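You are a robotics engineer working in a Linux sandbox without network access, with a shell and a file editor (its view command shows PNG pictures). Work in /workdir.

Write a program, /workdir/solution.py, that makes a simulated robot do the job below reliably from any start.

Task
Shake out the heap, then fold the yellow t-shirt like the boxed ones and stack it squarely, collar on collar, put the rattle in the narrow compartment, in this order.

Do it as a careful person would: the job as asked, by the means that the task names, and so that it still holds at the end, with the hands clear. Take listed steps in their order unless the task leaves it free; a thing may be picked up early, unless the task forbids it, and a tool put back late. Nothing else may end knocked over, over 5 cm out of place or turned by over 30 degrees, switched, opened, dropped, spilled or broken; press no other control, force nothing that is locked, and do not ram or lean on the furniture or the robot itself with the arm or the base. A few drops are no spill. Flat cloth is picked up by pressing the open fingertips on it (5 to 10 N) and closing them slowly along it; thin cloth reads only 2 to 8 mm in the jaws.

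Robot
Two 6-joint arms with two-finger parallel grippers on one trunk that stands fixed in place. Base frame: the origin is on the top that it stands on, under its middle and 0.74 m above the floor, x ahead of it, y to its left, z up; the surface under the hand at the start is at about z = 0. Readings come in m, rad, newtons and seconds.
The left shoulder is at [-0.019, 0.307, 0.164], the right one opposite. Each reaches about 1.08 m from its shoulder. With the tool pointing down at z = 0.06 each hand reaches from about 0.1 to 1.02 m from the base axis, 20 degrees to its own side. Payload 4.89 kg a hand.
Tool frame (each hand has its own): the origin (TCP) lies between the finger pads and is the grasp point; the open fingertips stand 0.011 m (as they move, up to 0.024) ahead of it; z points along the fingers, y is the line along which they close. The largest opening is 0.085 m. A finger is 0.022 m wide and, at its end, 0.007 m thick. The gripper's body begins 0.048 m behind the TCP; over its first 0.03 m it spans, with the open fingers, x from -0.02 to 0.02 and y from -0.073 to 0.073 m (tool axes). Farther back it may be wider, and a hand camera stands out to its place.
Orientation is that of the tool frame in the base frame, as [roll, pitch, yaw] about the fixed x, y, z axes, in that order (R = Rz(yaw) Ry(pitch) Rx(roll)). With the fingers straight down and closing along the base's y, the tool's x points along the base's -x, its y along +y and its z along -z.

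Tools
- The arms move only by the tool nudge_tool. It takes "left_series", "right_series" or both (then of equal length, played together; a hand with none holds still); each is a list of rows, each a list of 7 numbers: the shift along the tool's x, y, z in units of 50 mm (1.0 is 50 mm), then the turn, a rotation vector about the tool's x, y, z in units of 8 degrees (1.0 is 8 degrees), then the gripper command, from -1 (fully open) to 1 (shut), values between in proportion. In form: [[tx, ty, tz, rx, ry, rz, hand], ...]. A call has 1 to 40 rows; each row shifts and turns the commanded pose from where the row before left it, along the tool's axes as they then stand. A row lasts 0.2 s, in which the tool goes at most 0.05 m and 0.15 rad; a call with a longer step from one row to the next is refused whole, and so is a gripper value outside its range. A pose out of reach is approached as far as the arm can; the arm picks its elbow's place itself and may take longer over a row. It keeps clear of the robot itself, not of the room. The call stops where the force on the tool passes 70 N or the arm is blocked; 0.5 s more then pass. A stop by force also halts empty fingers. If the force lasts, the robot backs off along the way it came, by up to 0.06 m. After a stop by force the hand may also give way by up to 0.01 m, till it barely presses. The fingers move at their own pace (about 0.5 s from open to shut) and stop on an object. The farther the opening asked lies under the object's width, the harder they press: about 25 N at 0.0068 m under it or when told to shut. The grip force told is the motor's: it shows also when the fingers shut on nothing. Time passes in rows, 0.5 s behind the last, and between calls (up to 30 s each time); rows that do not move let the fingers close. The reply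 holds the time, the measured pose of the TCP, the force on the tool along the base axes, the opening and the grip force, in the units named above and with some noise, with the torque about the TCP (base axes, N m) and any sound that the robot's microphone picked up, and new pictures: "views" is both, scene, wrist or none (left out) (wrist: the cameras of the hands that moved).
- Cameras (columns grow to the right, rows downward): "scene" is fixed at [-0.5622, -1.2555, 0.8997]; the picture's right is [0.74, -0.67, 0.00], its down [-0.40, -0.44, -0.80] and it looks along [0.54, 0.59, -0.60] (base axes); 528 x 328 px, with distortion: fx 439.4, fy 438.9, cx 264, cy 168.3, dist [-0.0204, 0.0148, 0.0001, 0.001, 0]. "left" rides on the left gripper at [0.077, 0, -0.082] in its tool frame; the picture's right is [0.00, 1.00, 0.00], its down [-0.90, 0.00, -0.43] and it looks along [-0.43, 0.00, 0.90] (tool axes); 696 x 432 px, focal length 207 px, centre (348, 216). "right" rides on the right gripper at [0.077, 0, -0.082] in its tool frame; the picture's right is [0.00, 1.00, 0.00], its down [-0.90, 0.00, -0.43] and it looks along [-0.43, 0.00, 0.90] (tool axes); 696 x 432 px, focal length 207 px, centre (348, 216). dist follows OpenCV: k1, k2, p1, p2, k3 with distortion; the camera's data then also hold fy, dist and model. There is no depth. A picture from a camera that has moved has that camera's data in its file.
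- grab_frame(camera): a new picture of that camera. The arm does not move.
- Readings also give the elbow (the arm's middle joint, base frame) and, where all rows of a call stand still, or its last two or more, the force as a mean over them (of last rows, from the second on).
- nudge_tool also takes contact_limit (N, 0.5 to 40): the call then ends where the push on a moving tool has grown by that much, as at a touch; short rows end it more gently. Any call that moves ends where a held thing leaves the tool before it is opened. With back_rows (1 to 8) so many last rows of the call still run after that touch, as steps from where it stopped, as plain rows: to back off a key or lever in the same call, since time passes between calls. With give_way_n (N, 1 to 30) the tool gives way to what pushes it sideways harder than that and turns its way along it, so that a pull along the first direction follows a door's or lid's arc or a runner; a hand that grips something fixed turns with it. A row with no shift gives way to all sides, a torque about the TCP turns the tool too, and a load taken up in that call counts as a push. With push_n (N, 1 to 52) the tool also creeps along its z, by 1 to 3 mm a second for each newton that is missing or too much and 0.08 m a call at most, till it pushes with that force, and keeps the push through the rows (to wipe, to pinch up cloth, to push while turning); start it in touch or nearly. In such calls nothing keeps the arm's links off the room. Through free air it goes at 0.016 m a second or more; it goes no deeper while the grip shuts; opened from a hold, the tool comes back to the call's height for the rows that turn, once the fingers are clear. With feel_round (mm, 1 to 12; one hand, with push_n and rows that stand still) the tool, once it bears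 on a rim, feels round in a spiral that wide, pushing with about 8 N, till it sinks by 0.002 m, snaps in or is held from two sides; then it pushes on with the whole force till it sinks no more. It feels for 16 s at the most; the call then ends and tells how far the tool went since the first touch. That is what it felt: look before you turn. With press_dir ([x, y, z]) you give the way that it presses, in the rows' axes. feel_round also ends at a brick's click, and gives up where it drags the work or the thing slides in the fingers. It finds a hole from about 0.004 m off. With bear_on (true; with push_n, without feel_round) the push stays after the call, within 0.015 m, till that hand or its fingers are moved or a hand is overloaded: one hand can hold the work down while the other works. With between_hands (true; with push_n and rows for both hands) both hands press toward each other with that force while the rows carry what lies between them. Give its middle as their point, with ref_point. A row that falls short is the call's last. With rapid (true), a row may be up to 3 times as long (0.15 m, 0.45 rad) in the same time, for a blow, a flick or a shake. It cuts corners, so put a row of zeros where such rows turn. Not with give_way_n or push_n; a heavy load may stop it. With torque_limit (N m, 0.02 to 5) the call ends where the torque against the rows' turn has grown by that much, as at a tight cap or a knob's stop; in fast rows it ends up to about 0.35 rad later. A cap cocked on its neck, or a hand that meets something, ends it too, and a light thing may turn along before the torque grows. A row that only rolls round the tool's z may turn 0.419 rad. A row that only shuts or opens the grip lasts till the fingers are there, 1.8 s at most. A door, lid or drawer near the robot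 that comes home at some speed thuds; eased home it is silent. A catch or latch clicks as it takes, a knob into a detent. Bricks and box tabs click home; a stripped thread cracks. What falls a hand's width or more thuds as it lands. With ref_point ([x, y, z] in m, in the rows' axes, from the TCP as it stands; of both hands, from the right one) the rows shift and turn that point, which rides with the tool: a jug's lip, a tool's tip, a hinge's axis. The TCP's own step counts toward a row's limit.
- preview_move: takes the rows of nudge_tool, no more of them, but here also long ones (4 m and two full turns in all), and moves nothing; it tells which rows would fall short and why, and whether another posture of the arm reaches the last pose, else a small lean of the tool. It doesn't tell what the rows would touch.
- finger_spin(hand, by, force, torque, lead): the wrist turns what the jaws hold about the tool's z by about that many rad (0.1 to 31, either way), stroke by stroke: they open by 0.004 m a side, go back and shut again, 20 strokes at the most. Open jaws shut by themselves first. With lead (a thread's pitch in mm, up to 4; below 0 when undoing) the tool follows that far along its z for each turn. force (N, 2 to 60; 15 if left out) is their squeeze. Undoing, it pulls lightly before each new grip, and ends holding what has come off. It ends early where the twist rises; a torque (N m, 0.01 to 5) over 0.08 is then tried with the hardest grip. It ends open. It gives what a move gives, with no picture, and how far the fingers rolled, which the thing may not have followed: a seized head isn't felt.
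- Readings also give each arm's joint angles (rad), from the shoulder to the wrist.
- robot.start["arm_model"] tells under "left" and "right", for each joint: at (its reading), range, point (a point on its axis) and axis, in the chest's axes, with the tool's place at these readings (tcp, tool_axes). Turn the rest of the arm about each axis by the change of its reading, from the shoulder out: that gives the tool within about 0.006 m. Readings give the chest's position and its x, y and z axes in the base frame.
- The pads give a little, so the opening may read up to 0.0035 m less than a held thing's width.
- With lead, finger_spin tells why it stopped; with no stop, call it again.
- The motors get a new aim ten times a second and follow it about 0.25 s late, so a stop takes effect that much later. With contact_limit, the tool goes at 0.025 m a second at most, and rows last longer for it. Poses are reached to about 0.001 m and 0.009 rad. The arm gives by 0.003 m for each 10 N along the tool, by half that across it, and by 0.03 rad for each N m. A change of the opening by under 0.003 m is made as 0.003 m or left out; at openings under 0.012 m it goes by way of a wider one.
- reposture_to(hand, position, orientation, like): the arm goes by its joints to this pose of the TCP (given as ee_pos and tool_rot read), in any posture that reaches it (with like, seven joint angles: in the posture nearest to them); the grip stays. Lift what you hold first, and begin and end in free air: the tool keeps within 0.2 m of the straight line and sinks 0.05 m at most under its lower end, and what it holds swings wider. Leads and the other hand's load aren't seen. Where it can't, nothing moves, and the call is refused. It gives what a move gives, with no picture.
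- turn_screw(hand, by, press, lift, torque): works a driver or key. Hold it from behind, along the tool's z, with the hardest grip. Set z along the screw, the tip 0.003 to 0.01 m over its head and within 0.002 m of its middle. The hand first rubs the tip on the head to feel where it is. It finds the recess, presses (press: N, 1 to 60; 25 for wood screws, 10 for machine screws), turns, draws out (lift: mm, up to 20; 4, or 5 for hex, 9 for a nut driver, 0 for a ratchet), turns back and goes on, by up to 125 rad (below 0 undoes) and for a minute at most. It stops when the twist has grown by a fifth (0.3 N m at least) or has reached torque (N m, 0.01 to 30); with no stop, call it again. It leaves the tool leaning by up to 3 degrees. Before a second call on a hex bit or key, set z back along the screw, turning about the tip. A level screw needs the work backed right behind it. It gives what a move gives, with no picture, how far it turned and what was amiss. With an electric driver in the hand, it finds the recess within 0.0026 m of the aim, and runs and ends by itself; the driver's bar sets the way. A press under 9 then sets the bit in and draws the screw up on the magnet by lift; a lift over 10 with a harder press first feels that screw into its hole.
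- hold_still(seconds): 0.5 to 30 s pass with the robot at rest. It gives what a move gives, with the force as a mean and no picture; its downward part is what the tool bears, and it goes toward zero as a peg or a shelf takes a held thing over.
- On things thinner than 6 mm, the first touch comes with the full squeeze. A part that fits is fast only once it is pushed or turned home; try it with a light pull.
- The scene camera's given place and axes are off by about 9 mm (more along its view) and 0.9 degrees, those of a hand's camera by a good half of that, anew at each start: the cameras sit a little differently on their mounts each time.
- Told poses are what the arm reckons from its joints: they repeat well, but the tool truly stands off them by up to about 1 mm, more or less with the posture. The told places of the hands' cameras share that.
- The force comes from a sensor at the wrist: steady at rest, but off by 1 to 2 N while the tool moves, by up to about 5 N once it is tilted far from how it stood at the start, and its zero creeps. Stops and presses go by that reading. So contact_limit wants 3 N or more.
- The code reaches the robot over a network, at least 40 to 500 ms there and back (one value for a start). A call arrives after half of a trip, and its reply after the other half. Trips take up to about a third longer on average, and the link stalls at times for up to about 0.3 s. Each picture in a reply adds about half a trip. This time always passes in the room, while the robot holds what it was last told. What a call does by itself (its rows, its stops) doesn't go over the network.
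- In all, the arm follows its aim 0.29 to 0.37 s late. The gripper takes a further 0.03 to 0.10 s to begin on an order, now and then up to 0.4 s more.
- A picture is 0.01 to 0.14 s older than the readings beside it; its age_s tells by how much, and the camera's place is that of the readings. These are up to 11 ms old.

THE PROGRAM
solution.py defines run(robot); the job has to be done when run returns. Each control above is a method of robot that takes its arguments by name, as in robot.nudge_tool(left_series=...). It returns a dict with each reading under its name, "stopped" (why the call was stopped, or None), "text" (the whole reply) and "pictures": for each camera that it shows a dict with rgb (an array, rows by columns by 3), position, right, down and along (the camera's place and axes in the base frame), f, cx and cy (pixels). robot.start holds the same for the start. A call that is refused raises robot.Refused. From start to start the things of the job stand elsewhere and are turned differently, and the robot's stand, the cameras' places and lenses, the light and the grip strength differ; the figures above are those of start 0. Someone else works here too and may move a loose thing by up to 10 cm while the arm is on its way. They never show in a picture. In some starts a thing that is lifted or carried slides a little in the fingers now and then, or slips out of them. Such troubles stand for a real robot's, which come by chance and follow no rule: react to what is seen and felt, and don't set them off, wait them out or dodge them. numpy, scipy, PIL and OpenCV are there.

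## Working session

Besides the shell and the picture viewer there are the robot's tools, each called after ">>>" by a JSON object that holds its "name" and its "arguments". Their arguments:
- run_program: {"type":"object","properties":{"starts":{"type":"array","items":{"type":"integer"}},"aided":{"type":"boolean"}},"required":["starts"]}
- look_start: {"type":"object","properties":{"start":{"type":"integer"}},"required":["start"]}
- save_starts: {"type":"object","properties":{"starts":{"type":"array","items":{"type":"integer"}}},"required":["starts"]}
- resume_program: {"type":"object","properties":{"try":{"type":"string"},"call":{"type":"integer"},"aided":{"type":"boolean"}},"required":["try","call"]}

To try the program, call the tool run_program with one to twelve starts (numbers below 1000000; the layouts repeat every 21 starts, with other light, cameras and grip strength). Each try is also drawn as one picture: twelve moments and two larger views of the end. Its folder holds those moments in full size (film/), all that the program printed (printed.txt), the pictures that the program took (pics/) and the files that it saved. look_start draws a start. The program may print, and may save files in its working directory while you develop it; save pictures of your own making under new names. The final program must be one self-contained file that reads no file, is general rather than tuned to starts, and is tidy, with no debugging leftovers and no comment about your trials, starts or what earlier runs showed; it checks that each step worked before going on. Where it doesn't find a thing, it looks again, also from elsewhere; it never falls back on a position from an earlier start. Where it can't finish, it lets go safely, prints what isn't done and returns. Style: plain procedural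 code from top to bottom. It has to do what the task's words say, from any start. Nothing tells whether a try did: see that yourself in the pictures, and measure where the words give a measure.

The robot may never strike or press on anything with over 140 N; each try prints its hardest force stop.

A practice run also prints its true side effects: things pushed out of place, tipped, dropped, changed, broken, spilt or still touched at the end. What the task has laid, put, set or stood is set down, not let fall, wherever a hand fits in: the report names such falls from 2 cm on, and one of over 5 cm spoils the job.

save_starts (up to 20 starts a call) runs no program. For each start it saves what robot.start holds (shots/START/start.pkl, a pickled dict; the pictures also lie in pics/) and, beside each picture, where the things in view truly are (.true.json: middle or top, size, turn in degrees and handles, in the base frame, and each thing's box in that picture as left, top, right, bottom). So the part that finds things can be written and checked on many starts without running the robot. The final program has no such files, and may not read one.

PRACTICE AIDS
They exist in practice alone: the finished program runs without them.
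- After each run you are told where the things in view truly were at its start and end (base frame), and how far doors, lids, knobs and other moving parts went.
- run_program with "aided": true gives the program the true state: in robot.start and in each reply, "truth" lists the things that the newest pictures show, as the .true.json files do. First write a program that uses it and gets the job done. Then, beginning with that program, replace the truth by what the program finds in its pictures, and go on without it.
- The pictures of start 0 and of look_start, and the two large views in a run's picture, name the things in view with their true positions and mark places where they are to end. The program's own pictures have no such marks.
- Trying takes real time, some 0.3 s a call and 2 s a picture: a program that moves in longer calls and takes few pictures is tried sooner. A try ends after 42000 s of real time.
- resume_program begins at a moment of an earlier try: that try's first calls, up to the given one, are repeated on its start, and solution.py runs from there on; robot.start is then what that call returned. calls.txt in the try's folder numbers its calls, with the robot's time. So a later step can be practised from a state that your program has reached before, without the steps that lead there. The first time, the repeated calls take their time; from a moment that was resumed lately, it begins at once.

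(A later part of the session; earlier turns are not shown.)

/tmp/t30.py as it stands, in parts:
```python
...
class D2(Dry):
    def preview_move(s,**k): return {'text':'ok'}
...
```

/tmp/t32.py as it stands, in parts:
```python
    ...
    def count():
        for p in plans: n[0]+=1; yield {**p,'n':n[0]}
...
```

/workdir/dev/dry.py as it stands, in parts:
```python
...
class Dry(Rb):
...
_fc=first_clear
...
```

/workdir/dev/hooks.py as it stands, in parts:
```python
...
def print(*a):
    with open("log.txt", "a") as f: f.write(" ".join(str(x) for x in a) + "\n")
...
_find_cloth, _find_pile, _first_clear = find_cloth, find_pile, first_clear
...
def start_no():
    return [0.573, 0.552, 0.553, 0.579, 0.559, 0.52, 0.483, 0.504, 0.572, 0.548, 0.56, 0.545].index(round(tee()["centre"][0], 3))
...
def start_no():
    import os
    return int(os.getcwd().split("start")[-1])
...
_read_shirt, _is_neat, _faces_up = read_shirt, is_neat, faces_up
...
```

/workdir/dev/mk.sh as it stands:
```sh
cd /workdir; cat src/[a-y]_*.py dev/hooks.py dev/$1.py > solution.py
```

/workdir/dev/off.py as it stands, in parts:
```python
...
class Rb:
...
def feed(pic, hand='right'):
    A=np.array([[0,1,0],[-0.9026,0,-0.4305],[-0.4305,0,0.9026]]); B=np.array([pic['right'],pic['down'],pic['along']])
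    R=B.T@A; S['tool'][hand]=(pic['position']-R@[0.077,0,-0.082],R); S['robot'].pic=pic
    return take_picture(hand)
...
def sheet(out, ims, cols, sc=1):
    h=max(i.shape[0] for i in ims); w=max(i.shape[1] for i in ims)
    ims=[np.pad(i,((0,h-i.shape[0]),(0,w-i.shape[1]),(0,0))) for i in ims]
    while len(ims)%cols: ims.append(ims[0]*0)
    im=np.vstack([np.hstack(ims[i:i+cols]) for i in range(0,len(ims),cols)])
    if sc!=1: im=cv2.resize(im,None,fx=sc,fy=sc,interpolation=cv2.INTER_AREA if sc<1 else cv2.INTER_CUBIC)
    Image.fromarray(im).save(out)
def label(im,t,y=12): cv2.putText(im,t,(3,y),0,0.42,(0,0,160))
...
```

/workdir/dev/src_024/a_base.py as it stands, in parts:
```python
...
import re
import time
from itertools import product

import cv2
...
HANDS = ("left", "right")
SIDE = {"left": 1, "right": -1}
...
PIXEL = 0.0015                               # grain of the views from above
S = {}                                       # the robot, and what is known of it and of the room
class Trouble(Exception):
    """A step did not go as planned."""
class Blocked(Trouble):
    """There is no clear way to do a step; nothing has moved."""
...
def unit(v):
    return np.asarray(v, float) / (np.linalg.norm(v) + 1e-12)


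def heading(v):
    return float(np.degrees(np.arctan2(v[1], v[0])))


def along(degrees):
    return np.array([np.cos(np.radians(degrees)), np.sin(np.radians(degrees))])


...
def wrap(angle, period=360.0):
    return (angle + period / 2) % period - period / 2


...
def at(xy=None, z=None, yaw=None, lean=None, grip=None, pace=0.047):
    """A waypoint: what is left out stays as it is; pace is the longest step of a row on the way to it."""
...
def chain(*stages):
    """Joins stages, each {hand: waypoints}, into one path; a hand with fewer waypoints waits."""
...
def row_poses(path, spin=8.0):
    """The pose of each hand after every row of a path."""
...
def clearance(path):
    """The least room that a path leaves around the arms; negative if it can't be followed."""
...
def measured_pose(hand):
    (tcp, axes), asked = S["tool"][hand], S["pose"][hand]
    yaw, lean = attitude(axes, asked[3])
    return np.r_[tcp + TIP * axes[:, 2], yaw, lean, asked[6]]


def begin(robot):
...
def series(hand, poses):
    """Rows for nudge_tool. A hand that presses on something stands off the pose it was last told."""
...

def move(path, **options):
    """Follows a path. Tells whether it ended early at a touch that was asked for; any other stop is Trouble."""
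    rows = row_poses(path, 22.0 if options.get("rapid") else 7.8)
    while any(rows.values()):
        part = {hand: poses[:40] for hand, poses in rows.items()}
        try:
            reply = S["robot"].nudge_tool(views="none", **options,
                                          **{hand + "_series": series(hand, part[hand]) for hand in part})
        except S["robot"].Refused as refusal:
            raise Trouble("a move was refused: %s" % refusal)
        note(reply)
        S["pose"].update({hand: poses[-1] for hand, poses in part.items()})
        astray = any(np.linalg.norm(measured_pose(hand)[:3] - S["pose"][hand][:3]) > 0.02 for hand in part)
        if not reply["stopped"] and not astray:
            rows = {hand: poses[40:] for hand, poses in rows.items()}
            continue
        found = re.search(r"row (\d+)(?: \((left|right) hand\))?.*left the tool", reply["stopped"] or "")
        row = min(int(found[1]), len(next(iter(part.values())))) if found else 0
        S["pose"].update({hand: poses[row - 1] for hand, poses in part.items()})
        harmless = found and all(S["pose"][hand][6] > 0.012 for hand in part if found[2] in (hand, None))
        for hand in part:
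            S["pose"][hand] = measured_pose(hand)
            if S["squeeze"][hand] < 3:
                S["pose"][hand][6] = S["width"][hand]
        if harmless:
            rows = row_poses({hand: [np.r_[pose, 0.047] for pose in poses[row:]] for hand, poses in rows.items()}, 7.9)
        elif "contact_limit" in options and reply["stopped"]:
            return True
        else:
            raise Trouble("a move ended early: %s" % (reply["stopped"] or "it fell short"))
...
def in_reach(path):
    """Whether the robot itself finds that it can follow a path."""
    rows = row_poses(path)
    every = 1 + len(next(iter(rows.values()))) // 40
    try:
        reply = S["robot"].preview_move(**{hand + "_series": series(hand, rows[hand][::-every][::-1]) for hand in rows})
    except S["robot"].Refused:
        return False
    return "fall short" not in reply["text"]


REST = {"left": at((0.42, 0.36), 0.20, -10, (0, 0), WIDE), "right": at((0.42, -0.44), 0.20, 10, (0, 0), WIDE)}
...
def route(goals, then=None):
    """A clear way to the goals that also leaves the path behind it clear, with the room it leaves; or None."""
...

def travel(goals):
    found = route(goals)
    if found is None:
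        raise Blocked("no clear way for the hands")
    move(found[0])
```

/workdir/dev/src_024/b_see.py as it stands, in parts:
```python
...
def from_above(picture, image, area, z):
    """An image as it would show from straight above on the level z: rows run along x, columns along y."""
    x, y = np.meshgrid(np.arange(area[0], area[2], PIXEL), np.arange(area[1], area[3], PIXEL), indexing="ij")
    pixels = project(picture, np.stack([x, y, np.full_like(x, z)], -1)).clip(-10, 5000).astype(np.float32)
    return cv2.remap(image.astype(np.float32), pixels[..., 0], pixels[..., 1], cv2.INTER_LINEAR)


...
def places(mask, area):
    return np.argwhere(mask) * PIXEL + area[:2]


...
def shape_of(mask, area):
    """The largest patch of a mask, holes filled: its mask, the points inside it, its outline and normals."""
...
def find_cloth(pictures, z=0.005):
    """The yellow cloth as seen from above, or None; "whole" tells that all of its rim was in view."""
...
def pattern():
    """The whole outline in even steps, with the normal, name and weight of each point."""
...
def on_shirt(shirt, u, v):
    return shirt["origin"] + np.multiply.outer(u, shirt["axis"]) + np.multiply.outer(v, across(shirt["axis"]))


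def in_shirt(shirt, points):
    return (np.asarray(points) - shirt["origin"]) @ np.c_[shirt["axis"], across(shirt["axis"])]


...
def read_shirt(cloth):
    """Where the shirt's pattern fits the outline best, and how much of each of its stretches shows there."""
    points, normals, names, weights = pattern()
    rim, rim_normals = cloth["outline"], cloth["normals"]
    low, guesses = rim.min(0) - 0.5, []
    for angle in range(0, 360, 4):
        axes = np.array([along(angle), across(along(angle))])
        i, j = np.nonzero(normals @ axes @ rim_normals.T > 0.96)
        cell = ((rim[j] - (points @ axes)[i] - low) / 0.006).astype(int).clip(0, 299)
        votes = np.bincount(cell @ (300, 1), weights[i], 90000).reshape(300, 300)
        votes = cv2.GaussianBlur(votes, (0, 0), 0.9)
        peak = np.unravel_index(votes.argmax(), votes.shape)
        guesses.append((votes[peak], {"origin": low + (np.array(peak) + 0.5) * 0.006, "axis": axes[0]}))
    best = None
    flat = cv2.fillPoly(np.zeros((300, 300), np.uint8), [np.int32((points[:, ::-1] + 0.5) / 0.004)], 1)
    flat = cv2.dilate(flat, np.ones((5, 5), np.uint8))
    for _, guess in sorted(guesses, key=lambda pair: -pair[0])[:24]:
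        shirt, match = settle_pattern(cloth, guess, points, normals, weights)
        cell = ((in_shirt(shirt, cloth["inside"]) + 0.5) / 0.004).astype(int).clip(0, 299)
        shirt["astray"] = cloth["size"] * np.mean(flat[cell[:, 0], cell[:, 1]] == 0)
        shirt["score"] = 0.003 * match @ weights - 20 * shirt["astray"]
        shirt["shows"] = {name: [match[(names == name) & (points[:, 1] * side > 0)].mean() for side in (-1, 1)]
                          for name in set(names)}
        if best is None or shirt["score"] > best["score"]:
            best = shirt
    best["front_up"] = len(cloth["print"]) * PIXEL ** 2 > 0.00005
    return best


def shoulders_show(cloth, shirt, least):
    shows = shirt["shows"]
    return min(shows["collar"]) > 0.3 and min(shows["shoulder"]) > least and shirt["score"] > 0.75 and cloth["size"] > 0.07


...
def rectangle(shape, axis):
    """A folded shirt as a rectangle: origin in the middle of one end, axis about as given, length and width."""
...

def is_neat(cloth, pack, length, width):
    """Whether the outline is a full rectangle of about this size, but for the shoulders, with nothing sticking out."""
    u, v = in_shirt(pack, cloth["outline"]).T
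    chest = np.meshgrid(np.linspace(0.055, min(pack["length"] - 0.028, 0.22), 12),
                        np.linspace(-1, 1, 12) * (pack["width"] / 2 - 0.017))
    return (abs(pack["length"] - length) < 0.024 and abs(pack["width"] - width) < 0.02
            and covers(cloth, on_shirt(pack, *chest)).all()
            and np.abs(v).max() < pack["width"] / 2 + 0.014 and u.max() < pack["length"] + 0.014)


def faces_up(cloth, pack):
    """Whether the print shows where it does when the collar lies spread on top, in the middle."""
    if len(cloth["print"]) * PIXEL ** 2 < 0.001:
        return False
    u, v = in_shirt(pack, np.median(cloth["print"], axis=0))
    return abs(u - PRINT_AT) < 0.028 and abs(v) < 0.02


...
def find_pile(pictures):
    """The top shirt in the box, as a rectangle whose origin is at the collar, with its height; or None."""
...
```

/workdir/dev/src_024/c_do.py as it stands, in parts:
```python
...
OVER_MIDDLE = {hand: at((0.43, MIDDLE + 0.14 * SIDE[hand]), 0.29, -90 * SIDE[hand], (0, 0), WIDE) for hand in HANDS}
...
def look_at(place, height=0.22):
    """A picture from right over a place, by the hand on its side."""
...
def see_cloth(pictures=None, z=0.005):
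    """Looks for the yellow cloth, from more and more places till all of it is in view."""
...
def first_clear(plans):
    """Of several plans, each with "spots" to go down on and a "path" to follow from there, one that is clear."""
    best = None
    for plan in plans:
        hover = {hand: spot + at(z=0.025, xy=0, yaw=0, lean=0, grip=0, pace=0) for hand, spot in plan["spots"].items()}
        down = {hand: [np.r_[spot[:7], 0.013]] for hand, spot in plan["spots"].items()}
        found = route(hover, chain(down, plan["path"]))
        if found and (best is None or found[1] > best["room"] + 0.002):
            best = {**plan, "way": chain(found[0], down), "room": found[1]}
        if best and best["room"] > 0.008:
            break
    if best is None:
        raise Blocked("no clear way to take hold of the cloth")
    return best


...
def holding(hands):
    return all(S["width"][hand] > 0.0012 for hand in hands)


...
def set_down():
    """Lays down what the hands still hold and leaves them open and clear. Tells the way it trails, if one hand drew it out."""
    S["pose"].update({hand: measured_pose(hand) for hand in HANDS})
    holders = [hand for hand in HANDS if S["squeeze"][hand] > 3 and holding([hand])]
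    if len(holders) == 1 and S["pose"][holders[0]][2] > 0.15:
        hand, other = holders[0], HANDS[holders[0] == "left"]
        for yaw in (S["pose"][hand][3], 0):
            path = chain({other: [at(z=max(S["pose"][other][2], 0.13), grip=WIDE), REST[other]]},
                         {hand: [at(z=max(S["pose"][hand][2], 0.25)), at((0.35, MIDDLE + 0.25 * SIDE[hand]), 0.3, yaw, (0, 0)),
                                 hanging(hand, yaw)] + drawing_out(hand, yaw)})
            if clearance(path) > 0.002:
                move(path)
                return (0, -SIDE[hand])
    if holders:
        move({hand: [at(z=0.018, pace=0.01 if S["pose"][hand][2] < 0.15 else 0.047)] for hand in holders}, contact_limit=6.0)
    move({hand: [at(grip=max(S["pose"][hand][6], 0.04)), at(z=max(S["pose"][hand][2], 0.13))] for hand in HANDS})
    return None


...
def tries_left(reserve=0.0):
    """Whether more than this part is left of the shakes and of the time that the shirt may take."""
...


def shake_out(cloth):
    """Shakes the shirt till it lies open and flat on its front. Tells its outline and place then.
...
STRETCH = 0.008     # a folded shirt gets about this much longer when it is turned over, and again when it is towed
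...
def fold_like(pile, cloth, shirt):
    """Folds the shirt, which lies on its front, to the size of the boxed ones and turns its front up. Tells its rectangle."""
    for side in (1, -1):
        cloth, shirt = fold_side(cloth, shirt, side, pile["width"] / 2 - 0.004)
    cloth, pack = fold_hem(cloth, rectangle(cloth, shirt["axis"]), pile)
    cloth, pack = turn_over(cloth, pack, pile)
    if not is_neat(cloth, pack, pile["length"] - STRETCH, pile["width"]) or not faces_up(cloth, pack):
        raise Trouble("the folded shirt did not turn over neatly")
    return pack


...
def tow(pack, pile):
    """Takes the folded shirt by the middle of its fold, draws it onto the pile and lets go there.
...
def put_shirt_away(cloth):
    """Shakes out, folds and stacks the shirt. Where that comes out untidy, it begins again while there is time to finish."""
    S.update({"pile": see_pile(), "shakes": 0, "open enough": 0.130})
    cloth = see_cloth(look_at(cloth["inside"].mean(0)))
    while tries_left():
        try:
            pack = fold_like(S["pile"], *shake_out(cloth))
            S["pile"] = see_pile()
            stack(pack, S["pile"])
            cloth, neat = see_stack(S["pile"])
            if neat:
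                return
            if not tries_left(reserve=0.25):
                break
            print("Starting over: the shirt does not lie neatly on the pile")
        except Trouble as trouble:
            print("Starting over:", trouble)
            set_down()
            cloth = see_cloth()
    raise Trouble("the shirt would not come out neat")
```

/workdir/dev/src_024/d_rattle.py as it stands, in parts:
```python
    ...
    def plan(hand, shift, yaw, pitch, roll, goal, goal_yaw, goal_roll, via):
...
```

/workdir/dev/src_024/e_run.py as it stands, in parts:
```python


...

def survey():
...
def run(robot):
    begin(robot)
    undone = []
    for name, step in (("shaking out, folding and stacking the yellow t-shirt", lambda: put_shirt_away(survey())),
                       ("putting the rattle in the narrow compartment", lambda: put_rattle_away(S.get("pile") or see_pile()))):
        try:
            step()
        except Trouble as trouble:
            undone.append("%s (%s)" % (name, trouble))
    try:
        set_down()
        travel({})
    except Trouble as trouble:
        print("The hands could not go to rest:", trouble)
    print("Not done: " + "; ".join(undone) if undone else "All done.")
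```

```bash
cd /workdir; python3 - <<'E'
import re
def sub(f,a,b):
    s=open(f).read(); assert s.count(a)==1,(f,a,s.count(a)); open(f,'w').write(s.replace(a,b))
A='src/a_base.py'
sub(A,"import time\nfrom itertools","import time\nfrom contextlib import suppress\nfrom itertools")
sub(A,'''def move(path, **options):
    """Follows a path. Tells whether it ended early at a touch that was asked for; any other stop is Trouble."""
''','''def off_course(poses):
    return any(np.linalg.norm(measured_pose(hand)[:3] - pose[:3]) > 0.02 for hand, pose in poses.items())


def move(path, **options):
    """Follows a path. Tells whether it ended early at a touch that was asked for.

    It goes on where a row fell just short, or where a thing left fingers that were opening; any other stop is Trouble.
    """
''')
sub(A,'''        astray = any(np.linalg.norm(measured_pose(hand)[:3] - S["pose"][hand][:3]) > 0.02 for hand in part)
        if not reply["stopped"] and not astray:
            rows = {hand: poses[40:] for hand, poses in rows.items()}
            continue
        found = re.search(r"row (\\d+)(?: \\((left|right) hand\\))?.*left the tool", reply["stopped"] or "")
        row = min(int(found[1]), len(next(iter(part.values())))) if found else 0
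        S["pose"].update({hand: poses[row - 1] for hand, poses in part.items()})
        harmless = found and all(S["pose"][hand][6] > 0.012 for hand in part if found[2] in (hand, None))
        for hand in part:
''','''        short = re.search(r"as far as the arm can: rows? (\\d+)", reply["text"])
        if not (reply["stopped"] or short or off_course(S["pose"])):
            rows = {hand: poses[40:] for hand, poses in rows.items()}
            continue
        lost = re.search(r"row (\\d+)(?: \\((left|right) hand\\))?.*left the tool", reply["stopped"] or "")
        row = min(int((lost or short)[1]), len(next(iter(part.values())))) if lost or short else 0
        S["pose"].update({hand: poses[row - 1] for hand, poses in part.items()})
        if lost:
            harmless = all(S["pose"][hand][6] > 0.012 for hand in part if lost[2] in (hand, None))
        else:
            harmless = short and not reply["stopped"] and not off_course(S["pose"])
        for hand in part:
''')
sub(A,'''def off_course(poses):
    return any(np.linalg.norm(measured_pose(hand)[:3] - pose[:3]) > 0.02 for hand, pose in poses.items())
''','''def off_course(hands):
    return any(np.linalg.norm(measured_pose(hand)[:3] - S["pose"][hand][:3]) > 0.02 for hand in hands)
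''')
s=open(A).read().replace('off_course(S["pose"])','off_course(part)'); open(A,'w').write(s)
sub(A,'''    """Whether the robot itself finds that it can follow a path."""
    rows = row_poses(path)
    every = 1 + len(next(iter(rows.values()))) // 40
    try:
        reply = S["robot"].preview_move(**{hand + "_series": series(hand, rows[hand][::-every][::-1]) for hand in rows})
    except S["robot"].Refused:
        return False
''','''    """Whether the robot itself, asked about the corners of a path, finds no row that would fall short."""
    rows = row_poses({hand: [np.r_[point[:7], 1.0] for point in points] for hand, points in path.items()}, 50.0)
    every = 1 + (len(next(iter(rows.values()))) - 1) // 40
    try:
        reply = S["robot"].preview_move(**{hand + "_series": series(hand, rows[hand][::-every][::-1]) for hand in rows})
    except S["robot"].Refused:
        return True
''')
sub(A,'''def travel(goals):
    found = route(goals)
    if found is None:
        raise Blocked("no clear way for the hands")
    move(found[0])
''','''def travel(goals):
    """Takes the hands to the goals. Hands that are hemmed in first feel their way a little toward their rest."""
    found = route(goals)
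    if found is None:
        move({hand: [at(pose[:2] + 0.04 * unit(REST[hand][:2] - pose[:2]), np.clip(pose[2], 0.13, 0.40), pace=0.01)]
              for hand, pose in S["pose"].items()}, contact_limit=8.0)
        found = route(goals)
    if found is None:
        raise Trouble("no clear way for the hands")
    move(found[0])
''')
C='src/c_do.py'
sub(C,'''        if found and (best is None or found[1] > best["room"] + 0.002):
            best =''','''        if found and (best is None or found[1] > best["room"] + 0.002) and in_reach(chain(found[0], down, plan["path"])):
            best =''')
sub(C,'''    S["pose"].update({hand: measured_pose(hand) for hand in HANDS})
    holders = [hand for hand in HANDS if S["squeeze"][hand] > 3 and holding([hand])]
    if len(holders) == 1 and S["pose"][holders[0]][2] > 0.15:
        hand, other = holders[0], HANDS[holders[0] == "left"]
''','''    def holders():
        return [hand for hand in HANDS if S["squeeze"][hand] > 3 and holding([hand])]

    S["pose"].update({hand: measured_pose(hand) for hand in HANDS})
    if len(holders()) == 1 and S["pose"][holders()[0]][2] > 0.15:
        hand, other = HANDS if holders() == ["left"] else HANDS[::-1]
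''')
sub(C,'''            if clearance(path) > 0.002:
                move(path)
                return (0, -SIDE[hand])
    if holders:
        move({hand: [at(z=0.018, pace=0.01 if S["pose"][hand][2] < 0.15 else 0.047)] for hand in holders}, contact_limit=6.0)
    move({hand: [at(grip=max(S["pose"][hand][6], 0.04)), at(z=max(S["pose"][hand][2], 0.13))] for hand in HANDS})
    return None
''','''            with suppress(Trouble):
                if holders() and clearance(path) > 0.002:
                    move(path)
                    return (0, -SIDE[hand])
    with suppress(Trouble):
        move({hand: [at(z=0.018, pace=0.01 if S["pose"][hand][2] < 0.15 else 0.047)] for hand in holders()}, contact_limit=6.0)
    with suppress(Trouble):
        move({hand: [at(grip=max(S["pose"][hand][6], 0.04)), at(z=max(S["pose"][hand][2], 0.13))] for hand in HANDS})
    return None
''')
sub(C,'''    cloth = see_cloth(look_at(cloth["inside"].mean(0)))
    while tries_left():
        try:
            pack = fold_like(S["pile"], *shake_out(cloth))
''','''    cloth = see_cloth(look_at(cloth["inside"].mean(0)))
    while tries_left():
        try:
            pack = fold_like(S["pile"], *shake_out(cloth or see_cloth()))
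''')
sub(C,'''            print("Starting over:", trouble)
            set_down()
            cloth = see_cloth()
''','''            print("Starting over:", trouble)
            set_down()
            cloth, S["shakes"] = None, S["shakes"] + 2
''')
R='src/e_run.py'
sub(R,'''            undone.append("%s (%s)" % (name, trouble))
    try:
        set_down()
        travel({})
''','''            undone.append("%s (%s)" % (name, trouble))
            set_down()
    try:
        travel({})
''')
E
sed -n '/^def off_course/,/^REST/p' src/a_base.py; python3 - <<'E'
exec(open('/workdir/dev/dry.py').read())
begin(Dry(0)); print(row_poses({}), move({}))
E
grep -n "" runs/024_start426/calls.txt | sed -n '88,125p' | cut -d: -f2
```

```text
def off_course(hands):
    return any(np.linalg.norm(measured_pose(hand)[:3] - S["pose"][hand][:3]) > 0.02 for hand in hands)


def move(path, **options):
    """Follows a path. Tells whether it ended early at a touch that was asked for.

    It goes on where a row fell just short, or where a thing left fingers that were opening; any other stop is Trouble.
    """
    rows = row_poses(path, 22.0 if options.get("rapid") else 7.8)
    while any(rows.values()):
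        part = {hand: poses[:40] for hand, poses in rows.items()}
        try:
            reply = S["robot"].nudge_tool(views="none", **options,
                                          **{hand + "_series": series(hand, part[hand]) for hand in part})
        except S["robot"].Refused as refusal:
            raise Trouble("a move was refused: %s" % refusal)
        note(reply)
        S["pose"].update({hand: poses[-1] for hand, poses in part.items()})
        short = re.search(r"as far as the arm can: rows? (\d+)", reply["text"])
        if not (reply["stopped"] or short or off_course(part)):
            rows = {hand: poses[40:] for hand, poses in rows.items()}
            continue
        lost = re.search(r"row (\d+)(?: \((left|right) hand\))?.*left the tool", reply["stopped"] or "")
        row = min(int((lost or short)[1]), len(next(iter(part.values())))) if lost or short else 0
        S["pose"].update({hand: poses[row - 1] for hand, poses in part.items()})
        if lost:
            harmless = all(S["pose"][hand][6] > 0.012 for hand in part if lost[2] in (hand, None))
        else:
            harmless = short and not reply["stopped"] and not off_course(part)
        for hand in part:
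            S["pose"][hand] = measured_pose(hand)
            if S["squeeze"][hand] < 3:
                S["pose"][hand][6] = S["width"][hand]
        if harmless:
            rows = row_poses({hand: [np.r_[pose, 0.047] for pose in poses[row:]] for hand, poses in rows.items()}, 7.9)
        elif "contact_limit" in options and reply["stopped"]:
            return True
        else:
            raise Trouble("a move ended early: %s" % (reply["stopped"] or "it fell short"))
    return False


def in_reach(path):
    """Whether the robot itself, asked about the corners of a path, finds no row that would fall short."""
    rows = row_poses({hand: [np.r_[point[:7], 1.0] for point in points] for hand, points in path.items()}, 50.0)
    every = 1 + (len(next(iter(rows.values()))) - 1) // 40
    try:
        reply = S["robot"].preview_move(**{hand + "_series": series(hand, rows[hand][::-every][::-1]) for hand in rows})
    except S["robot"].Refused:
        return True
    return "fall short" not in reply["text"]


REST = {"left": at((0.42, 0.36), 0.20, -10, (0, 0), WIDE), "right": at((0.42, -0.44), 0.20, 10, (0, 0), WIDE)}
88 284.1 s grab_frame
89 288.9 s nudge_tool
90 290.2 s nudge_tool
91 292.9 s nudge_tool
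92 299.0 s nudge_tool
93 302.8 s nudge_tool
94 303.1 s grab_frame
95 308.0 s nudge_tool
96 308.3 s grab_frame
97 310.4 s nudge_tool
98 310.6 s grab_frame
99 315.2 s nudge_tool
100 315.5 s grab_frame
101 321.0 s nudge_tool
102 323.7 s nudge_tool
103 332.6 s nudge_tool
104 336.7 s nudge_tool
105 342.0 s nudge_tool
106 346.0 s nudge_tool
107 346.2 s grab_frame
108 349.5 s nudge_tool
109 349.8 s grab_frame
110 357.2 s nudge_tool
111 357.5 s grab_frame
112 359.9 s preview_move
113 361.2 s preview_move
114 362.0 s preview_move
115 362.7 s preview_move
116 363.2 s preview_move
117 363.7 s preview_move
118 364.2 s preview_move
119 365.2 s preview_move
120 365.6 s preview_move
121 366.2 s preview_move
122 366.7 s preview_move
123 367.1 s preview_move
124 367.6 s preview_move
125 368.2 s preview_moveTraceback (most recent call last):
  File "<stdin>", line 2, in <module>
  File "/workdir/src/a_base.py", line 106, in row_poses
    path = chain(path)
  File "/workdir/src/a_base.py", line 97, in chain
    length = max(len(points) for points in stage.values())
ValueError: max() iterable argument is empty
```

```bash
cd /workdir; python3 - <<'E'
def sub(f,a,b):
    s=open(f).read(); assert s.count(a)==1,(f,a,s.count(a)); open(f,'w').write(s.replace(a,b))
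sub('src/c_do.py','''    with suppress(Trouble):
        move({hand: [at(z=0.018, pace=0.01 if S["pose"][hand][2] < 0.15 else 0.047)] for hand in holders()}, contact_limit=6.0)
''','''    lower = {hand: [at(z=0.018, pace=0.01 if S["pose"][hand][2] < 0.15 else 0.047)] for hand in holders()}
    with suppress(Trouble):
        if lower:
            move(lower, contact_limit=6.0)
''')
E
cat > dev/relief.py <<'E'
exec(open('/workdir/dev/off.py').read())
def load(f):
    pic={k:np.array(v) if isinstance(v,list) else v for k,v in json.load(open(f[:-3]+'json')).items()}; pic['rgb']=np.array(Image.open(f).convert('RGB')); return pic
num=lambda f:int(f.split('/')[-1].split('_')[0])
def relief(pp,area,zs):
    g=[cv2.GaussianBlur(np.log(p['rgb'].astype(np.float32)[...,:2].sum(2)+10),(0,0),0.7) for p in pp]; sc=[]
    for z in zs:
        a=[from_above(p,x,area,z) for p,x in zip(pp,g)]; a=[x-cv2.GaussianBlur(x,(0,0),4) for x in a]; B=lambda x:cv2.GaussianBlur(x,(0,0),6)
        sc.append(sum(B(a[0]*b)/np.sqrt(B(a[0]**2)*B(b**2)+1e-9) for b in a[1:]))
    return cv2.medianBlur(zs[np.argmax(sc,0)].astype(np.float32),5)
ims=[]
for r in sorted(glob.glob('/workdir/runs/%s_start*'%sys.argv[1])):
    st=int(r.split('start')[1]); begin(Rb(st)); S['wall']=0.74
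    fs=sorted(glob.glob(r+'/pics/*_right.png'),key=num)[1:]
    P=[feed(load(f)) for f in fs]; ip=0
    for i,p in enumerate(P):
        if i and p['position'][1]<-0.55 and P[i-1]['position'][1]<-0.55 and abs(p['position'][1]-P[i-1]['position'][1]-0.12)<0.01 and abs(p['position'][0]-P[i-1]['position'][0])<0.01: ip=i
    if ip<8: continue
    k=[i for i in range(ip+1,len(P)) if P[i]['position'][1]<-0.55]
    pile=find_pile(P[ip-1:ip+1]); m=on_shirt(pile,pile['length']/2,0.); area=(m[0]-0.14,m[1]-0.13,m[0]+0.14,m[1]+0.13)
    zs=np.arange(0.03,0.10,0.001); H=relief([P[k[0]],P[k[1]]],area,zs); R=relief(P[ip-1:ip+1],area,zs)
    u,v=in_shirt(pile,places(np.ones(H.shape,bool),area)).T; ins=((u>0.04)&(u<0.205)&(abs(v)<0.07)).reshape(H.shape)
    print(st,'yellow',np.percentile(H[ins],[5,50,95]),'red',np.percentile(R[ins],[5,50,95]))
    im=cv2.applyColorMap(((H-0.04)/0.06*255).clip(0,255).astype(np.uint8),cv2.COLORMAP_JET)[...,::-1].copy(); im[~cv2.dilate(ins.astype(np.uint8),np.ones((21,21),np.uint8)).astype(bool)]=0; label(im,str(st)); ims.append(im)
sheet('/workdir/v/relief.png',ims,6)
E
python3 dev/relief.py 024
```

```text
423 yellow [0.062 0.07  0.074] red [0.03  0.035 0.038]
424 yellow [0.055 0.066 0.074] red [0.031 0.036 0.038]
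425 yellow [0.054 0.069 0.078] red [0.03  0.037 0.042]
426 yellow [0.04  0.068 0.073] red [0.032 0.035 0.04 ]
427 yellow [0.047 0.066 0.08 ] red [0.03  0.034 0.037]
428 yellow [0.057 0.065 0.069] red [0.03  0.033 0.099]
430 yellow [0.045 0.067 0.076] red [0.03  0.035 0.099]
433 yellow [0.06  0.071 0.091] red [0.03  0.035 0.04 ]
436 yellow [0.057 0.067 0.075] red [0.03  0.034 0.037]
439 yellow [0.056 0.067 0.082] red [0.03  0.036 0.059]
440 yellow [0.061 0.068 0.075] red [0.031 0.036 0.087]
```

View /workdir/v/relief.png

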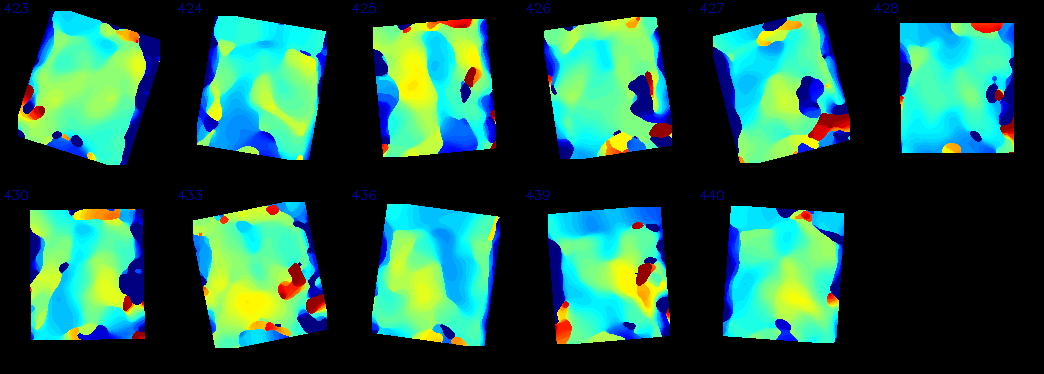

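```bash
cd /workdir; cat > /tmp/t34.py <<'E'
exec(open('/workdir/dev/dry.py').read())
def load(f):
    pic={k:np.array(v) if isinstance(v,list) else v for k,v in json.load(open(f[:-3]+'json')).items()}; pic['rgb']=np.array(Image.open(f).convert('RGB')); return pic
num=lambda f:int(f.split('/')[-1].split('_')[0])
in_reach=lambda p:True
class Stop(Exception): pass
def first_clear(plans):
    n=[0]
    def count():
        for p in plans: n[0]+=1; yield {**p,'n':n[0]-1}
    P=_fc(count()); R.append('plan %d (lean #%d) room %.3f last %s'%(P['n'],P['n']%6,P['room'],P['course'][-1][:6])); raise Stop
for r in sorted(glob.glob('/workdir/runs/%s_start*'%sys.argv[1])):
    st=int(r.split('start')[1]); begin(Dry(st)); S['wall']=0.6875 if st%21 in (1,6,7,20) else 0.7405
    fs=sorted(glob.glob(r+'/pics/*_right.png'),key=num)[1:]; keep=dict(S['tool'])
    P=[feed(load(f)) for f in fs]; ip=0; S['tool'].update(keep)
    for i,p in enumerate(P):
        if i and p['position'][1]<-0.55 and P[i-1]['position'][1]<-0.55 and abs(p['position'][1]-P[i-1]['position'][1]-0.12)<0.01 and abs(p['position'][0]-P[i-1]['position'][0])<0.01: ip=i
    if ip<8: continue
    k=[i for i in range(ip+1,len(P)) if P[i]['position'][1]<-0.55][0]
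    pile=find_pile(P[ip-1:ip+1]); c=find_cloth([P[k-1]],0.012); d=np.median(c['print'],0)-c['inside'].mean(0); pk=rectangle(c,np.array([np.sign(d[0]),0.]))
    travel({}); R=[]
    try: tow(pk,pile)
    except Stop: pass
    c=find_cloth([P[k]],0.067); f=rectangle(c,pile['axis'])
    print(st,'pile',pile['origin'],'%.0f'%wrap(heading(pile['axis'])-180),'pack axis %.0f'%heading(pk['axis']),*R,'| turn %.1f collar v %+.0f fold v %+.0f u %+.0f %+.0f'%(wrap(heading(f['axis'])-heading(pile['axis'])),1e3*in_shirt(pile,f['origin'])[1],1e3*in_shirt(pile,on_shirt(f,f['length'],0.))[1],1e3*in_shirt(pile,f['origin'])[0],1e3*(in_shirt(pile,on_shirt(f,f['length'],0.))[0]-pile['length'])))
E
python3 /tmp/t34.py 024
```

```text
423 pile [ 0.339 -0.767] -18 pack axis 3 plan 2 (lean #2) room 0.010 last [   0.162   -0.71     0.078 -110.286   29.595    0.154] | turn 0.5 collar v -1 fold v +1 u +3 -7
424 pile [ 0.328 -0.784] -10 pack axis 5 plan 0 (lean #0) room 0.035 last [  0.144  -0.753   0.078 -99.536  34.516  -5.798] | turn 1.2 collar v -6 fold v -1 u -3 -11
425 pile [ 0.361 -0.66 ] 5 pack axis 1 plan 1 (lean #1) room 0.013 last [  0.172  -0.677   0.078 -86.036  29.487   7.291] | turn 1.3 collar v -6 fold v -1 u +3 -2
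426 pile [ 0.322 -0.777] 9 pack axis -174 plan 6 (lean #0) room 0.035 last [  0.135  -0.805   0.078 -81.428  34.609   5.217] | turn -5.3 collar v +13 fold v -7 u +1 -2
427 pile [ 0.27  -0.649] 14 pack axis -178 plan 7 (lean #1) room 0.011 last [  0.089  -0.695   0.074 -77.228  28.023  11.721] | turn 0.7 collar v -2 fold v +1 u +1 -6
428 pile [ 0.316 -0.692] 0 pack axis 5 plan 1 (lean #1) room 0.020 last [  0.13   -0.693   0.074 -91.137  30.019   4.641] | turn -1.0 collar v +5 fold v +1 u +4 -7
430 pile [ 0.361 -0.667] 1 pack axis 177 plan 8 (lean #2) room 0.013 last [  0.18   -0.67    0.078 -91.564  27.979   9.646] | turn 1.5 collar v -8 fold v -3 u +2 -3
433 pile [ 0.337 -0.715] 11 pack axis -175 plan 6 (lean #0) room 0.035 last [  0.154  -0.752   0.078 -78.503  34.298   6.976] | turn -4.3 collar v +16 fold v -1 u +9 +1
436 pile [ 0.38  -0.693] -8 pack axis 1 plan 4 (lean #4) room 0.029 last [   0.194   -0.667    0.076 -102.805   28.166   16.861] | turn 1.9 collar v -6 fold v +1 u -3 -13
439 pile [ 0.301 -0.648] 5 pack axis 2 plan 3 (lean #3) room 0.010 last [  0.116  -0.664   0.076 -88.87   26.05   16.076] | turn 3.1 collar v -11 fold v +0 u -0 -16
440 pile [ 0.333 -0.734] -4 pack axis 2 plan 0 (lean #0) room 0.009 last [  0.146  -0.721   0.08  -94.093  34.911  -2.498] | turn 0.9 collar v -6 fold v -2 u -2 -6
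```

```bash
cd /workdir; python3 - <<'E'
def sub(f,a,b):
    s=open(f).read(); assert s.count(a)==1,(f,a,s.count(a)); open(f,'w').write(s.replace(a,b))
sub('src/b_see.py','def is_neat(cloth, pack, length, width):','def is_neat(cloth, pack, length, width, slack=0.014):')
sub('src/b_see.py','np.abs(v).max() < pack["width"] / 2 + 0.014 and u.max() < pack["length"] + 0.014)','np.abs(v).max() < pack["width"] / 2 + slack and u.max() < pack["length"] + slack)')
sub('src/c_do.py','''    if not is_neat(cloth, pack, pile["length"] - STRETCH, pile["width"]) or not faces_up(cloth, pack):
''','''    slack = 0.0105 if tries_left(reserve=0.55) else 0.014
    if not is_neat(cloth, pack, pile["length"] - STRETCH, pile["width"], slack) or not faces_up(cloth, pack):
''')
sub('dev/hooks.py','''def is_neat(cloth, pack, length, width):
    ok = _is_neat(cloth, pack, length, width);''','''def is_neat(cloth, pack, length, width, slack=0.014):
    ok = _is_neat(cloth, pack, length, width, slack);''')
E
cat > dev/e31.py <<'E'
class Stop(Exception): pass
def drawn(poly):
    area=(-0.1,-1.0,0.75,0.56); m=np.zeros((567,1040),np.uint8)
    cv2.fillPoly(m,[np.int32(((np.array(poly)-area[:2])/PIXEL)[:,::-1])],1); c=shape_of(m>0,area); c['print']=[]; c['whole']=True; return c
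def strip_of(sh,w=0.177,L=0.43): return drawn(on_shirt(sh,np.array([0.0,0.0,L,L]),np.array([-w/2,w/2,w/2,-w/2])))
def press(plan): raise Stop
def stage(*a): pass
is_neat = lambda *a: True
R = []
def first_clear(plans):
    n=[0]
    def count():
        for p in plans: n[0]+=1; yield {**p,'n':n[0]}
    P=_first_clear(count()); R.append('%2.0f#%d'%(1000*P['room'],P['n'])); return P
class Spy2(Spy):
    def preview_move(s, **k):
        try: r = s.r.preview_move(**k)
        except s.Refused as e: R.append("[refused %s]" % str(e)[:70]); raise
        if "fall short" in r["text"]: R.append("[%d: %s]" % (len(next(iter(k.values()))), r["text"][:115].replace("would fall short", "").replace("the arm would ", "")))
        return r
def t(name,f,*a):
    R.append(name)
    try: f(*a)
    except Stop: pass
    except Trouble as e: R.append('**'+type(e).__name__+':'+str(e)[:18])
def run(robot):
    open("/workdir/dev/e31.py").read()
    st = start_no(); begin(Spy2(robot)); wall = S["wall"] = 0.6845 if st % 21 in (1, 6, 7, 20) else 0.7405
    rng = np.random.default_rng(st)
    try:
        travel(OVER_MIDDLE)
        for k in range(8):
            a = rng.uniform(-18, 15); c0 = np.array([rng.uniform(0.16, 0.26), rng.uniform(-0.77, -0.66)])
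            pile = S["pile"] = {'origin':c0+along(a)*0.115,'axis':-along(a),'length':0.227,'width':0.187,'top':0.046}
            far=min(wall,0.74)-0.085; near=k%4>0
            a=(0 if near else 180)+rng.uniform(-9,9); mid=np.array([far-0.215+rng.uniform(-0.025,0.015),-0.04+rng.uniform(-0.035,0.035)]); o=mid-0.215*along(a)
            if k == 1 and wall < 0.7: o, a = np.array([0.171, -0.086]), 6.7
            R[:]=['%s %s %4.0f'%('near' if near else 'far ',o,a)]
            sh={'origin':o,'axis':along(a),'front_up':False}; c=drawn(on_shirt(sh,*pattern()[0].T))
            t('\n   one', shake_by_one_end, c, None); t('far', shake_by_far_ends, c)
            t('shoulders', shake_by_shoulders, c, sh, k % 2); t('hem', shake_by_hem, c, {**sh, "width": 0.308}, k % 2)
            t('\n   s+',fold_side,c,sh,1,0.089); t('s-',fold_side,c,sh,-1,0.089)
            c=strip_of(sh); t('\n   hem',fold_hem,c,rectangle(c,sh['axis']),pile)
            c=strip_of(sh,L=0.21); pk=rectangle(c,sh['axis']); t('\n   turn',turn_over,c,pk,pile)
            e=on_shirt(pk,pk['length']+0.005-0.035,0.); stand=e+pk['axis']*pk['length']; end=stand-pk['axis']*(pk['length']-0.02+abs(stand[0]-np.clip(stand[0],0.255,wall-0.11)))
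            s2={'origin':end+pk['axis']*(0.22-0.015),'axis':-pk['axis']}
            t('\n   tow',tow,rectangle(strip_of(s2,L=0.22),s2['axis']),pile)
            print(*R)
    except Exception:
        print(traceback.format_exc())
E
sh dev/mk.sh e31
```

```text
(no output)
```

>>> {"name": "run_program", "arguments": {"starts": [421,426,423,424]}}

```text
start 421: the program ran to its end; ended at 53 s after 99 calls; force stops 0; side effects: none; picture: runs/026_start421/film.png
truly, at the start (base frame, m): yellow t-shirt middle [0.552, -0.71, 0.028], its own corners (two of the hem, then the upper outer ends) [[0.496, -0.676, 0.002], [0.499, -0.768, 0.002], [0.522, -0.802, 0.001], [0.532, -0.619, 0.001]], the middle of its top edge [0.642, -0.757, 0.002], 20% lying open; rattle middle [0.03, 0.112, 0.016], turned -144.0 degrees; narrow compartment top [0.007, -0.677, 0.004], turned -100.0 degrees; folded red t-shirt middle [0.177, -0.708, 0.035], turned -99.0 degrees; folded green t-shirt middle [0.183, -0.715, 0.014], turned -100.0 degrees; keepsake box middle [0.142, -0.7, 0.015], turned -100.0 degrees
truly, at the end (base frame, m): yellow t-shirt middle [0.552, -0.71, 0.028], its own corners (two of the hem, then the upper outer ends) [[0.496, -0.676, 0.002], [0.499, -0.768, 0.002], [0.522, -0.802, 0.001], [0.532, -0.619, 0.001]], the middle of its top edge [0.642, -0.757, 0.002], 20% lying open; rattle middle [0.03, 0.112, 0.016], turned -144.0 degrees; narrow compartment top [0.007, -0.677, 0.004], turned -100.0 degrees

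start 426: the program ran to its end; ended at 78 s after 100 calls; force stops 0; side effects: none; picture: runs/026_start426/film.png
truly, at the start (base frame, m): yellow t-shirt middle [0.483, -0.837, 0.028], its own corners (two of the hem, then the upper outer ends) [[0.417, -0.841, 0.002], [0.473, -0.914, 0.002], [0.51, -0.93, 0.001], [0.414, -0.774, 0.001]], the middle of its top edge [0.584, -0.824, 0.002], 20% lying open; rattle middle [0.006, -0.093, 0.016], turned 16.0 degrees; narrow compartment top [0.037, -0.811, 0.004], turned -83.0 degrees; folded red t-shirt middle [0.208, -0.792, 0.035], turned -82.0 degrees; folded green t-shirt middle [0.217, -0.785, 0.014], turned -84.0 degrees
truly, at the end (base frame, m): yellow t-shirt middle [0.483, -0.837, 0.028], its own corners (two of the hem, then the upper outer ends) [[0.417, -0.841, 0.002], [0.473, -0.914, 0.002], [0.51, -0.93, 0.001], [0.414, -0.774, 0.001]], the middle of its top edge [0.584, -0.824, 0.002], 20% lying open; rattle middle [0.006, -0.093, 0.016], turned 16.0 degrees; narrow compartment top [0.037, -0.811, 0.004], turned -83.0 degrees

start 423: the program ran to its end; ended at 46 s after 85 calls; force stops 0; side effects: none; picture: runs/026_start423/film.png
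truly, at the start (base frame, m): yellow t-shirt middle [0.579, -0.75, 0.028], its own corners (two of the hem, then the upper outer ends) [[0.513, -0.755, 0.002], [0.571, -0.827, 0.002], [0.608, -0.842, 0.001], [0.509, -0.688, 0.001]], the middle of its top edge [0.679, -0.735, 0.002], 21% lying open; rattle middle [0.102, 0.063, 0.016], turned -127.0 degrees; narrow compartment top [0.071, -0.673, 0.004], turned -109.0 degrees; light switch rocker middle [0.734, -0.9, 0.403], turned to 7.0 degrees (shut -7.0, open 7.0)
truly, at the end (base frame, m): yellow t-shirt middle [0.579, -0.75, 0.028], its own corners (two of the hem, then the upper outer ends) [[0.513, -0.755, 0.002], [0.571, -0.827, 0.002], [0.608, -0.842, 0.001], [0.509, -0.688, 0.001]], the middle of its top edge [0.679, -0.735, 0.002], 21% lying open; rattle middle [0.102, 0.063, 0.016], turned -127.0 degrees; narrow compartment top [0.071, -0.673, 0.004], turned -109.0 degrees
truly, parts that move: light switch rocker turns from -7 (shut) to 7 (open) degrees: 7 at the start, 7 to 7 on the way, 7 at the end

start 424: the program ran to its end; ended at 44 s after 81 calls; force stops 0; side effects: none; picture: runs/026_start424/film.png
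truly, at the start (base frame, m): yellow t-shirt middle [0.559, -0.668, 0.028], its own corners (two of the hem, then the upper outer ends) [[0.5, -0.64, 0.002], [0.513, -0.731, 0.002], [0.54, -0.763, 0.001], [0.529, -0.58, 0.001]], the middle of its top edge [0.654, -0.704, 0.002], 20% lying open; rattle middle [0.108, -0.035, 0.016], turned -104.0 degrees; narrow compartment top [0.046, -0.728, 0.004], turned -101.0 degrees; folded red t-shirt middle [0.215, -0.764, 0.035], turned -101.0 degrees; folded green t-shirt middle [0.222, -0.77, 0.014], turned -102.0 degrees; keepsake box middle [0.181, -0.755, 0.015], turned -101.0 degrees
truly, at the end (base frame, m): yellow t-shirt middle [0.559, -0.668, 0.028], its own corners (two of the hem, then the upper outer ends) [[0.5, -0.64, 0.002], [0.513, -0.731, 0.002], [0.54, -0.763, 0.001], [0.529, -0.58, 0.001]], the middle of its top edge [0.654, -0.704, 0.002], 20% lying open; rattle middle [0.108, -0.035, 0.016], turned -104.0 degrees; narrow compartment top [0.046, -0.728, 0.004], turned -101.0 degrees
```

```bash
cd /workdir; for s in 421 426; do echo == $s; grep -v "plan room\|^  1 move" runs/026_start$s/log.txt | cut -c1-420; done; for s in 423 424; do echo == $s; grep "\[[0-9]*:\|refused\|\*\*" runs/026_start$s/log.txt | cut -c1-420; done
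```

```text
== 421
far  [ 0.576 -0.046]  186 
   one 16#3 far 19#7 shoulders 23#2 hem  5#11 
   s+  6#3 s- 35#2 
   hem 10#13 
   turn 11#1 
   tow 22#1
near [ 0.171 -0.086]    7 
   one  8#3 far 16#13 shoulders 16#2 hem 20#5 
   s+  9#1 s- 29#1 
   hem [15: right hand : row 10, 11 (row 10: meet the robot's body; short by 0.009 m and 0.0 rad;] 28#13 
   turn 35#1 
   tow 35#7
near [ 0.171 -0.046]   -2 
   one 11#7 far 20#1 shoulders 15#4 hem 27#2 
   s+ 35#1 s- 23#1 
   hem 15#1 
   turn 35#1 
   tow 18#9
near [ 0.148 -0.073]    8 
   one 16#7 far  9#2 shoulders 23#5 hem 22#5 
   s+ 13#4 s- 35#1 
   hem  8#13 
   turn 35#1 
   tow 35#7
far  [ 0.582 -0.037]  184 
   one [29: right hand : row 8 (row 8: meet the robot's body; short by 0.009 m and 0.0 rad; anoth] 16#9 far [26: right hand : row 6 (row 6: meet the robot's body; short by 0.009 m and 0.0 rad; anoth] [26: right hand : row 6 (row 6: meet the robot's body; short by 0.009 m and 0.0 rad; anoth] [26: right hand : row 6 (row 6: meet the robot's body; short by 0.009 m and 0.0 rad; anoth] [28: right hand : row 6 (row 6: meet
   s+ 21#3 s- 12#1 
   hem 17#13 
   turn 13#1 
   tow 13#3
near [ 0.182 -0.051]    3 
   one 16#1 far 10#1 shoulders 16#2 hem 16#5 
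   s+ 32#1 s- 35#1 
   hem [15: right hand : row 10, 11 (row 10: meet the robot's body; short by 0.008 m and 0.017 ra] 20#7 
   turn 35#1 
   tow 19#11
near [ 0.176 -0.051]    6 
   one 16#1 far 21#1 shoulders 10#4 hem 16#2 
   s+ 21#1 s- 35#1 
   hem [16: right hand : row 11, 12 (row 11: meet the robot's body; short by 0.015 m and 0.017 ra] 23#7 
   turn 35#1 
   tow 30#11
near [ 0.172 -0.008]   -0 
   one 12#1 far 12#1 shoulders 20#5 hem 22#5 
   s+ 35#1 s- 35#1 
   hem 20#25 
   turn 35#1 
   tow 12#9
== 426
far  [ 0.595 -0.029]  177 
   one 16#7 far 21#1 shoulders 23#2 hem  5#34 
   s+ 35#3 s- 35#2 
   hem 13#19 
   turn 11#1 
   tow 25#1
near [ 0.171 -0.086]    7 
   one  8#3 far 16#13 shoulders 16#2 hem 20#5 
   s+  9#1 s- 29#1 
   hem [15: right hand : row 10, 11 (row 10: meet the robot's body; short by 0.011 m and 0.0 rad;] 28#13 
   turn 35#1 
   tow  9#7
near [ 0.151 -0.032]    2 
   one 14#1 far 16#1 shoulders 20#10 hem 27#2 
   s+ 19#1 s- 35#1 
   hem 21#31 
   turn 35#1 
   tow 12#8
near [ 0.173 -0.071]    2 
   one 12#7 far 20#1 shoulders 17#2 hem 22#5 
   s+ 20#1 s- 31#1 
   hem 30#7 
   turn 35#1 
   tow 15#8
far  [ 0.606 -0.044]  182 
   one 16#3 far  9#7 shoulders 23#2 hem 21#11 
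   s+ 33#3 s- 29#1 
   hem 14#13 
   turn 13#1 
   tow 25#1
near [ 0.152 -0.056]    2 
   one 15#7 far 14#1 shoulders 10#2 hem 22#5 
   s+ 18#1 s- 21#1 
   hem 10#7 
   turn 35#1 
   tow 20#7
near [ 0.157 -0.038]   -6 
   one 11#7 far 21#1 shoulders 13#4 hem 27#2 
   s+ 35#1 s- [16: right hand : row 5 (row 5: meet the robot's body; short by 0.013 m and 0.0 rad; anoth] [16: right hand : row 5 (row 5: meet the robot's body; short by 0.013 m and 0.0 rad; anoth] [16: right hand : row 5 (row 5: meet the robot's body; short by 0.013 m and 0.0 rad; anoth] [16: right hand : row 5 (row 5: meet the robot's body; short by 0.013 m and 0.0 rad; anoth] [16: right hand : row 5 (row 5: meet t
   hem  9#1 
   turn 35#1 
   tow [35: right hand : row 11, 12, 13, 14, 15, 16, 17, 18, 19, 20, 21, 22, 23, 24, 25, 26, 27, 28, 29, 30, 31] [35: right hand : row 11, 12, 13, 14, 15, 16, 17, 18, 19, 20, 21, 22, 23, 24, 25, 26, 27, 28, 29, 30, 31] [35: right hand : row 11, 12, 13, 14, 15, 16, 17, 18, 19, 20, 21, 22, 23, 24, 25, 26, 27, 28, 29, 30, 31] [35: right hand : row 11, 12, 13, 14, 15, 16, 17, 18, 19, 20, 21, 22, 23, 24, 25, 26, 27, 28, 2
near [ 0.181 -0.002]   -5 
   one 16#1 far 21#19 shoulders 16#2 hem 12#5 
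   s+ 34#1 s- 35#1 
   hem 18#25 
   turn 35#1 
   tow 35#7
== 423
== 424
```

```bash
cd /workdir; python3 - <<'E'
import re,glob
for f in sorted(glob.glob('/workdir/runs/026_*/log.txt')):
    for l in open(f):
        if re.search(r'\[\d+:|refused|\*\*',l):
            parts=re.findall(r'\[\d+:[^\]]*\]',l)
            short=re.sub(r'(\[\d+:[^\]]*\] ?)+',lambda m:'<%d rejected> '%m.group(0).count('['),l)
            print(f[-12:-8],short.strip(),'|',sorted(set(re.sub(r'\d+: ','',p)[:100] for p in parts))[:3])
E
```

```text
t421 hem <1 rejected> 28#13 | ["[right hand : row 10, 11 (row meet the robot's body; short by 0.009 m and 0.0 rad;]"]
t421 one <1 rejected> 16#9 far <6 rejected> 21#7 shoulders 23#2 hem 16#11 | ["[right hand : row 6 (row meet the robot's body; short by 0.009 m and 0.0 rad; anoth]", "[right hand : row 8 (row meet the robot's body; short by 0.009 m and 0.0 rad; anoth]"]
t421 hem <1 rejected> 20#7 | ["[right hand : row 10, 11 (row meet the robot's body; short by 0.008 m and 0.017 ra]"]
t421 hem <1 rejected> 23#7 | ["[right hand : row 11, 12 (row meet the robot's body; short by 0.015 m and 0.017 ra]"]
t426 hem <1 rejected> 28#13 | ["[right hand : row 10, 11 (row meet the robot's body; short by 0.011 m and 0.0 rad;]"]
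t426 s+ 35#1 s- <8 rejected>  8#4 | ["[right hand : row 5 (row meet the robot's body; short by 0.013 m and 0.0 rad; anoth]"]
t426 tow <5 rejected> 21#21 | ['[right hand : row 11, 12, 13, 14, 15, 16, 17, 18, 19, 20, 21, 22, 23, 24, 25, 26, 27, 28, 29, 30, 31']
```

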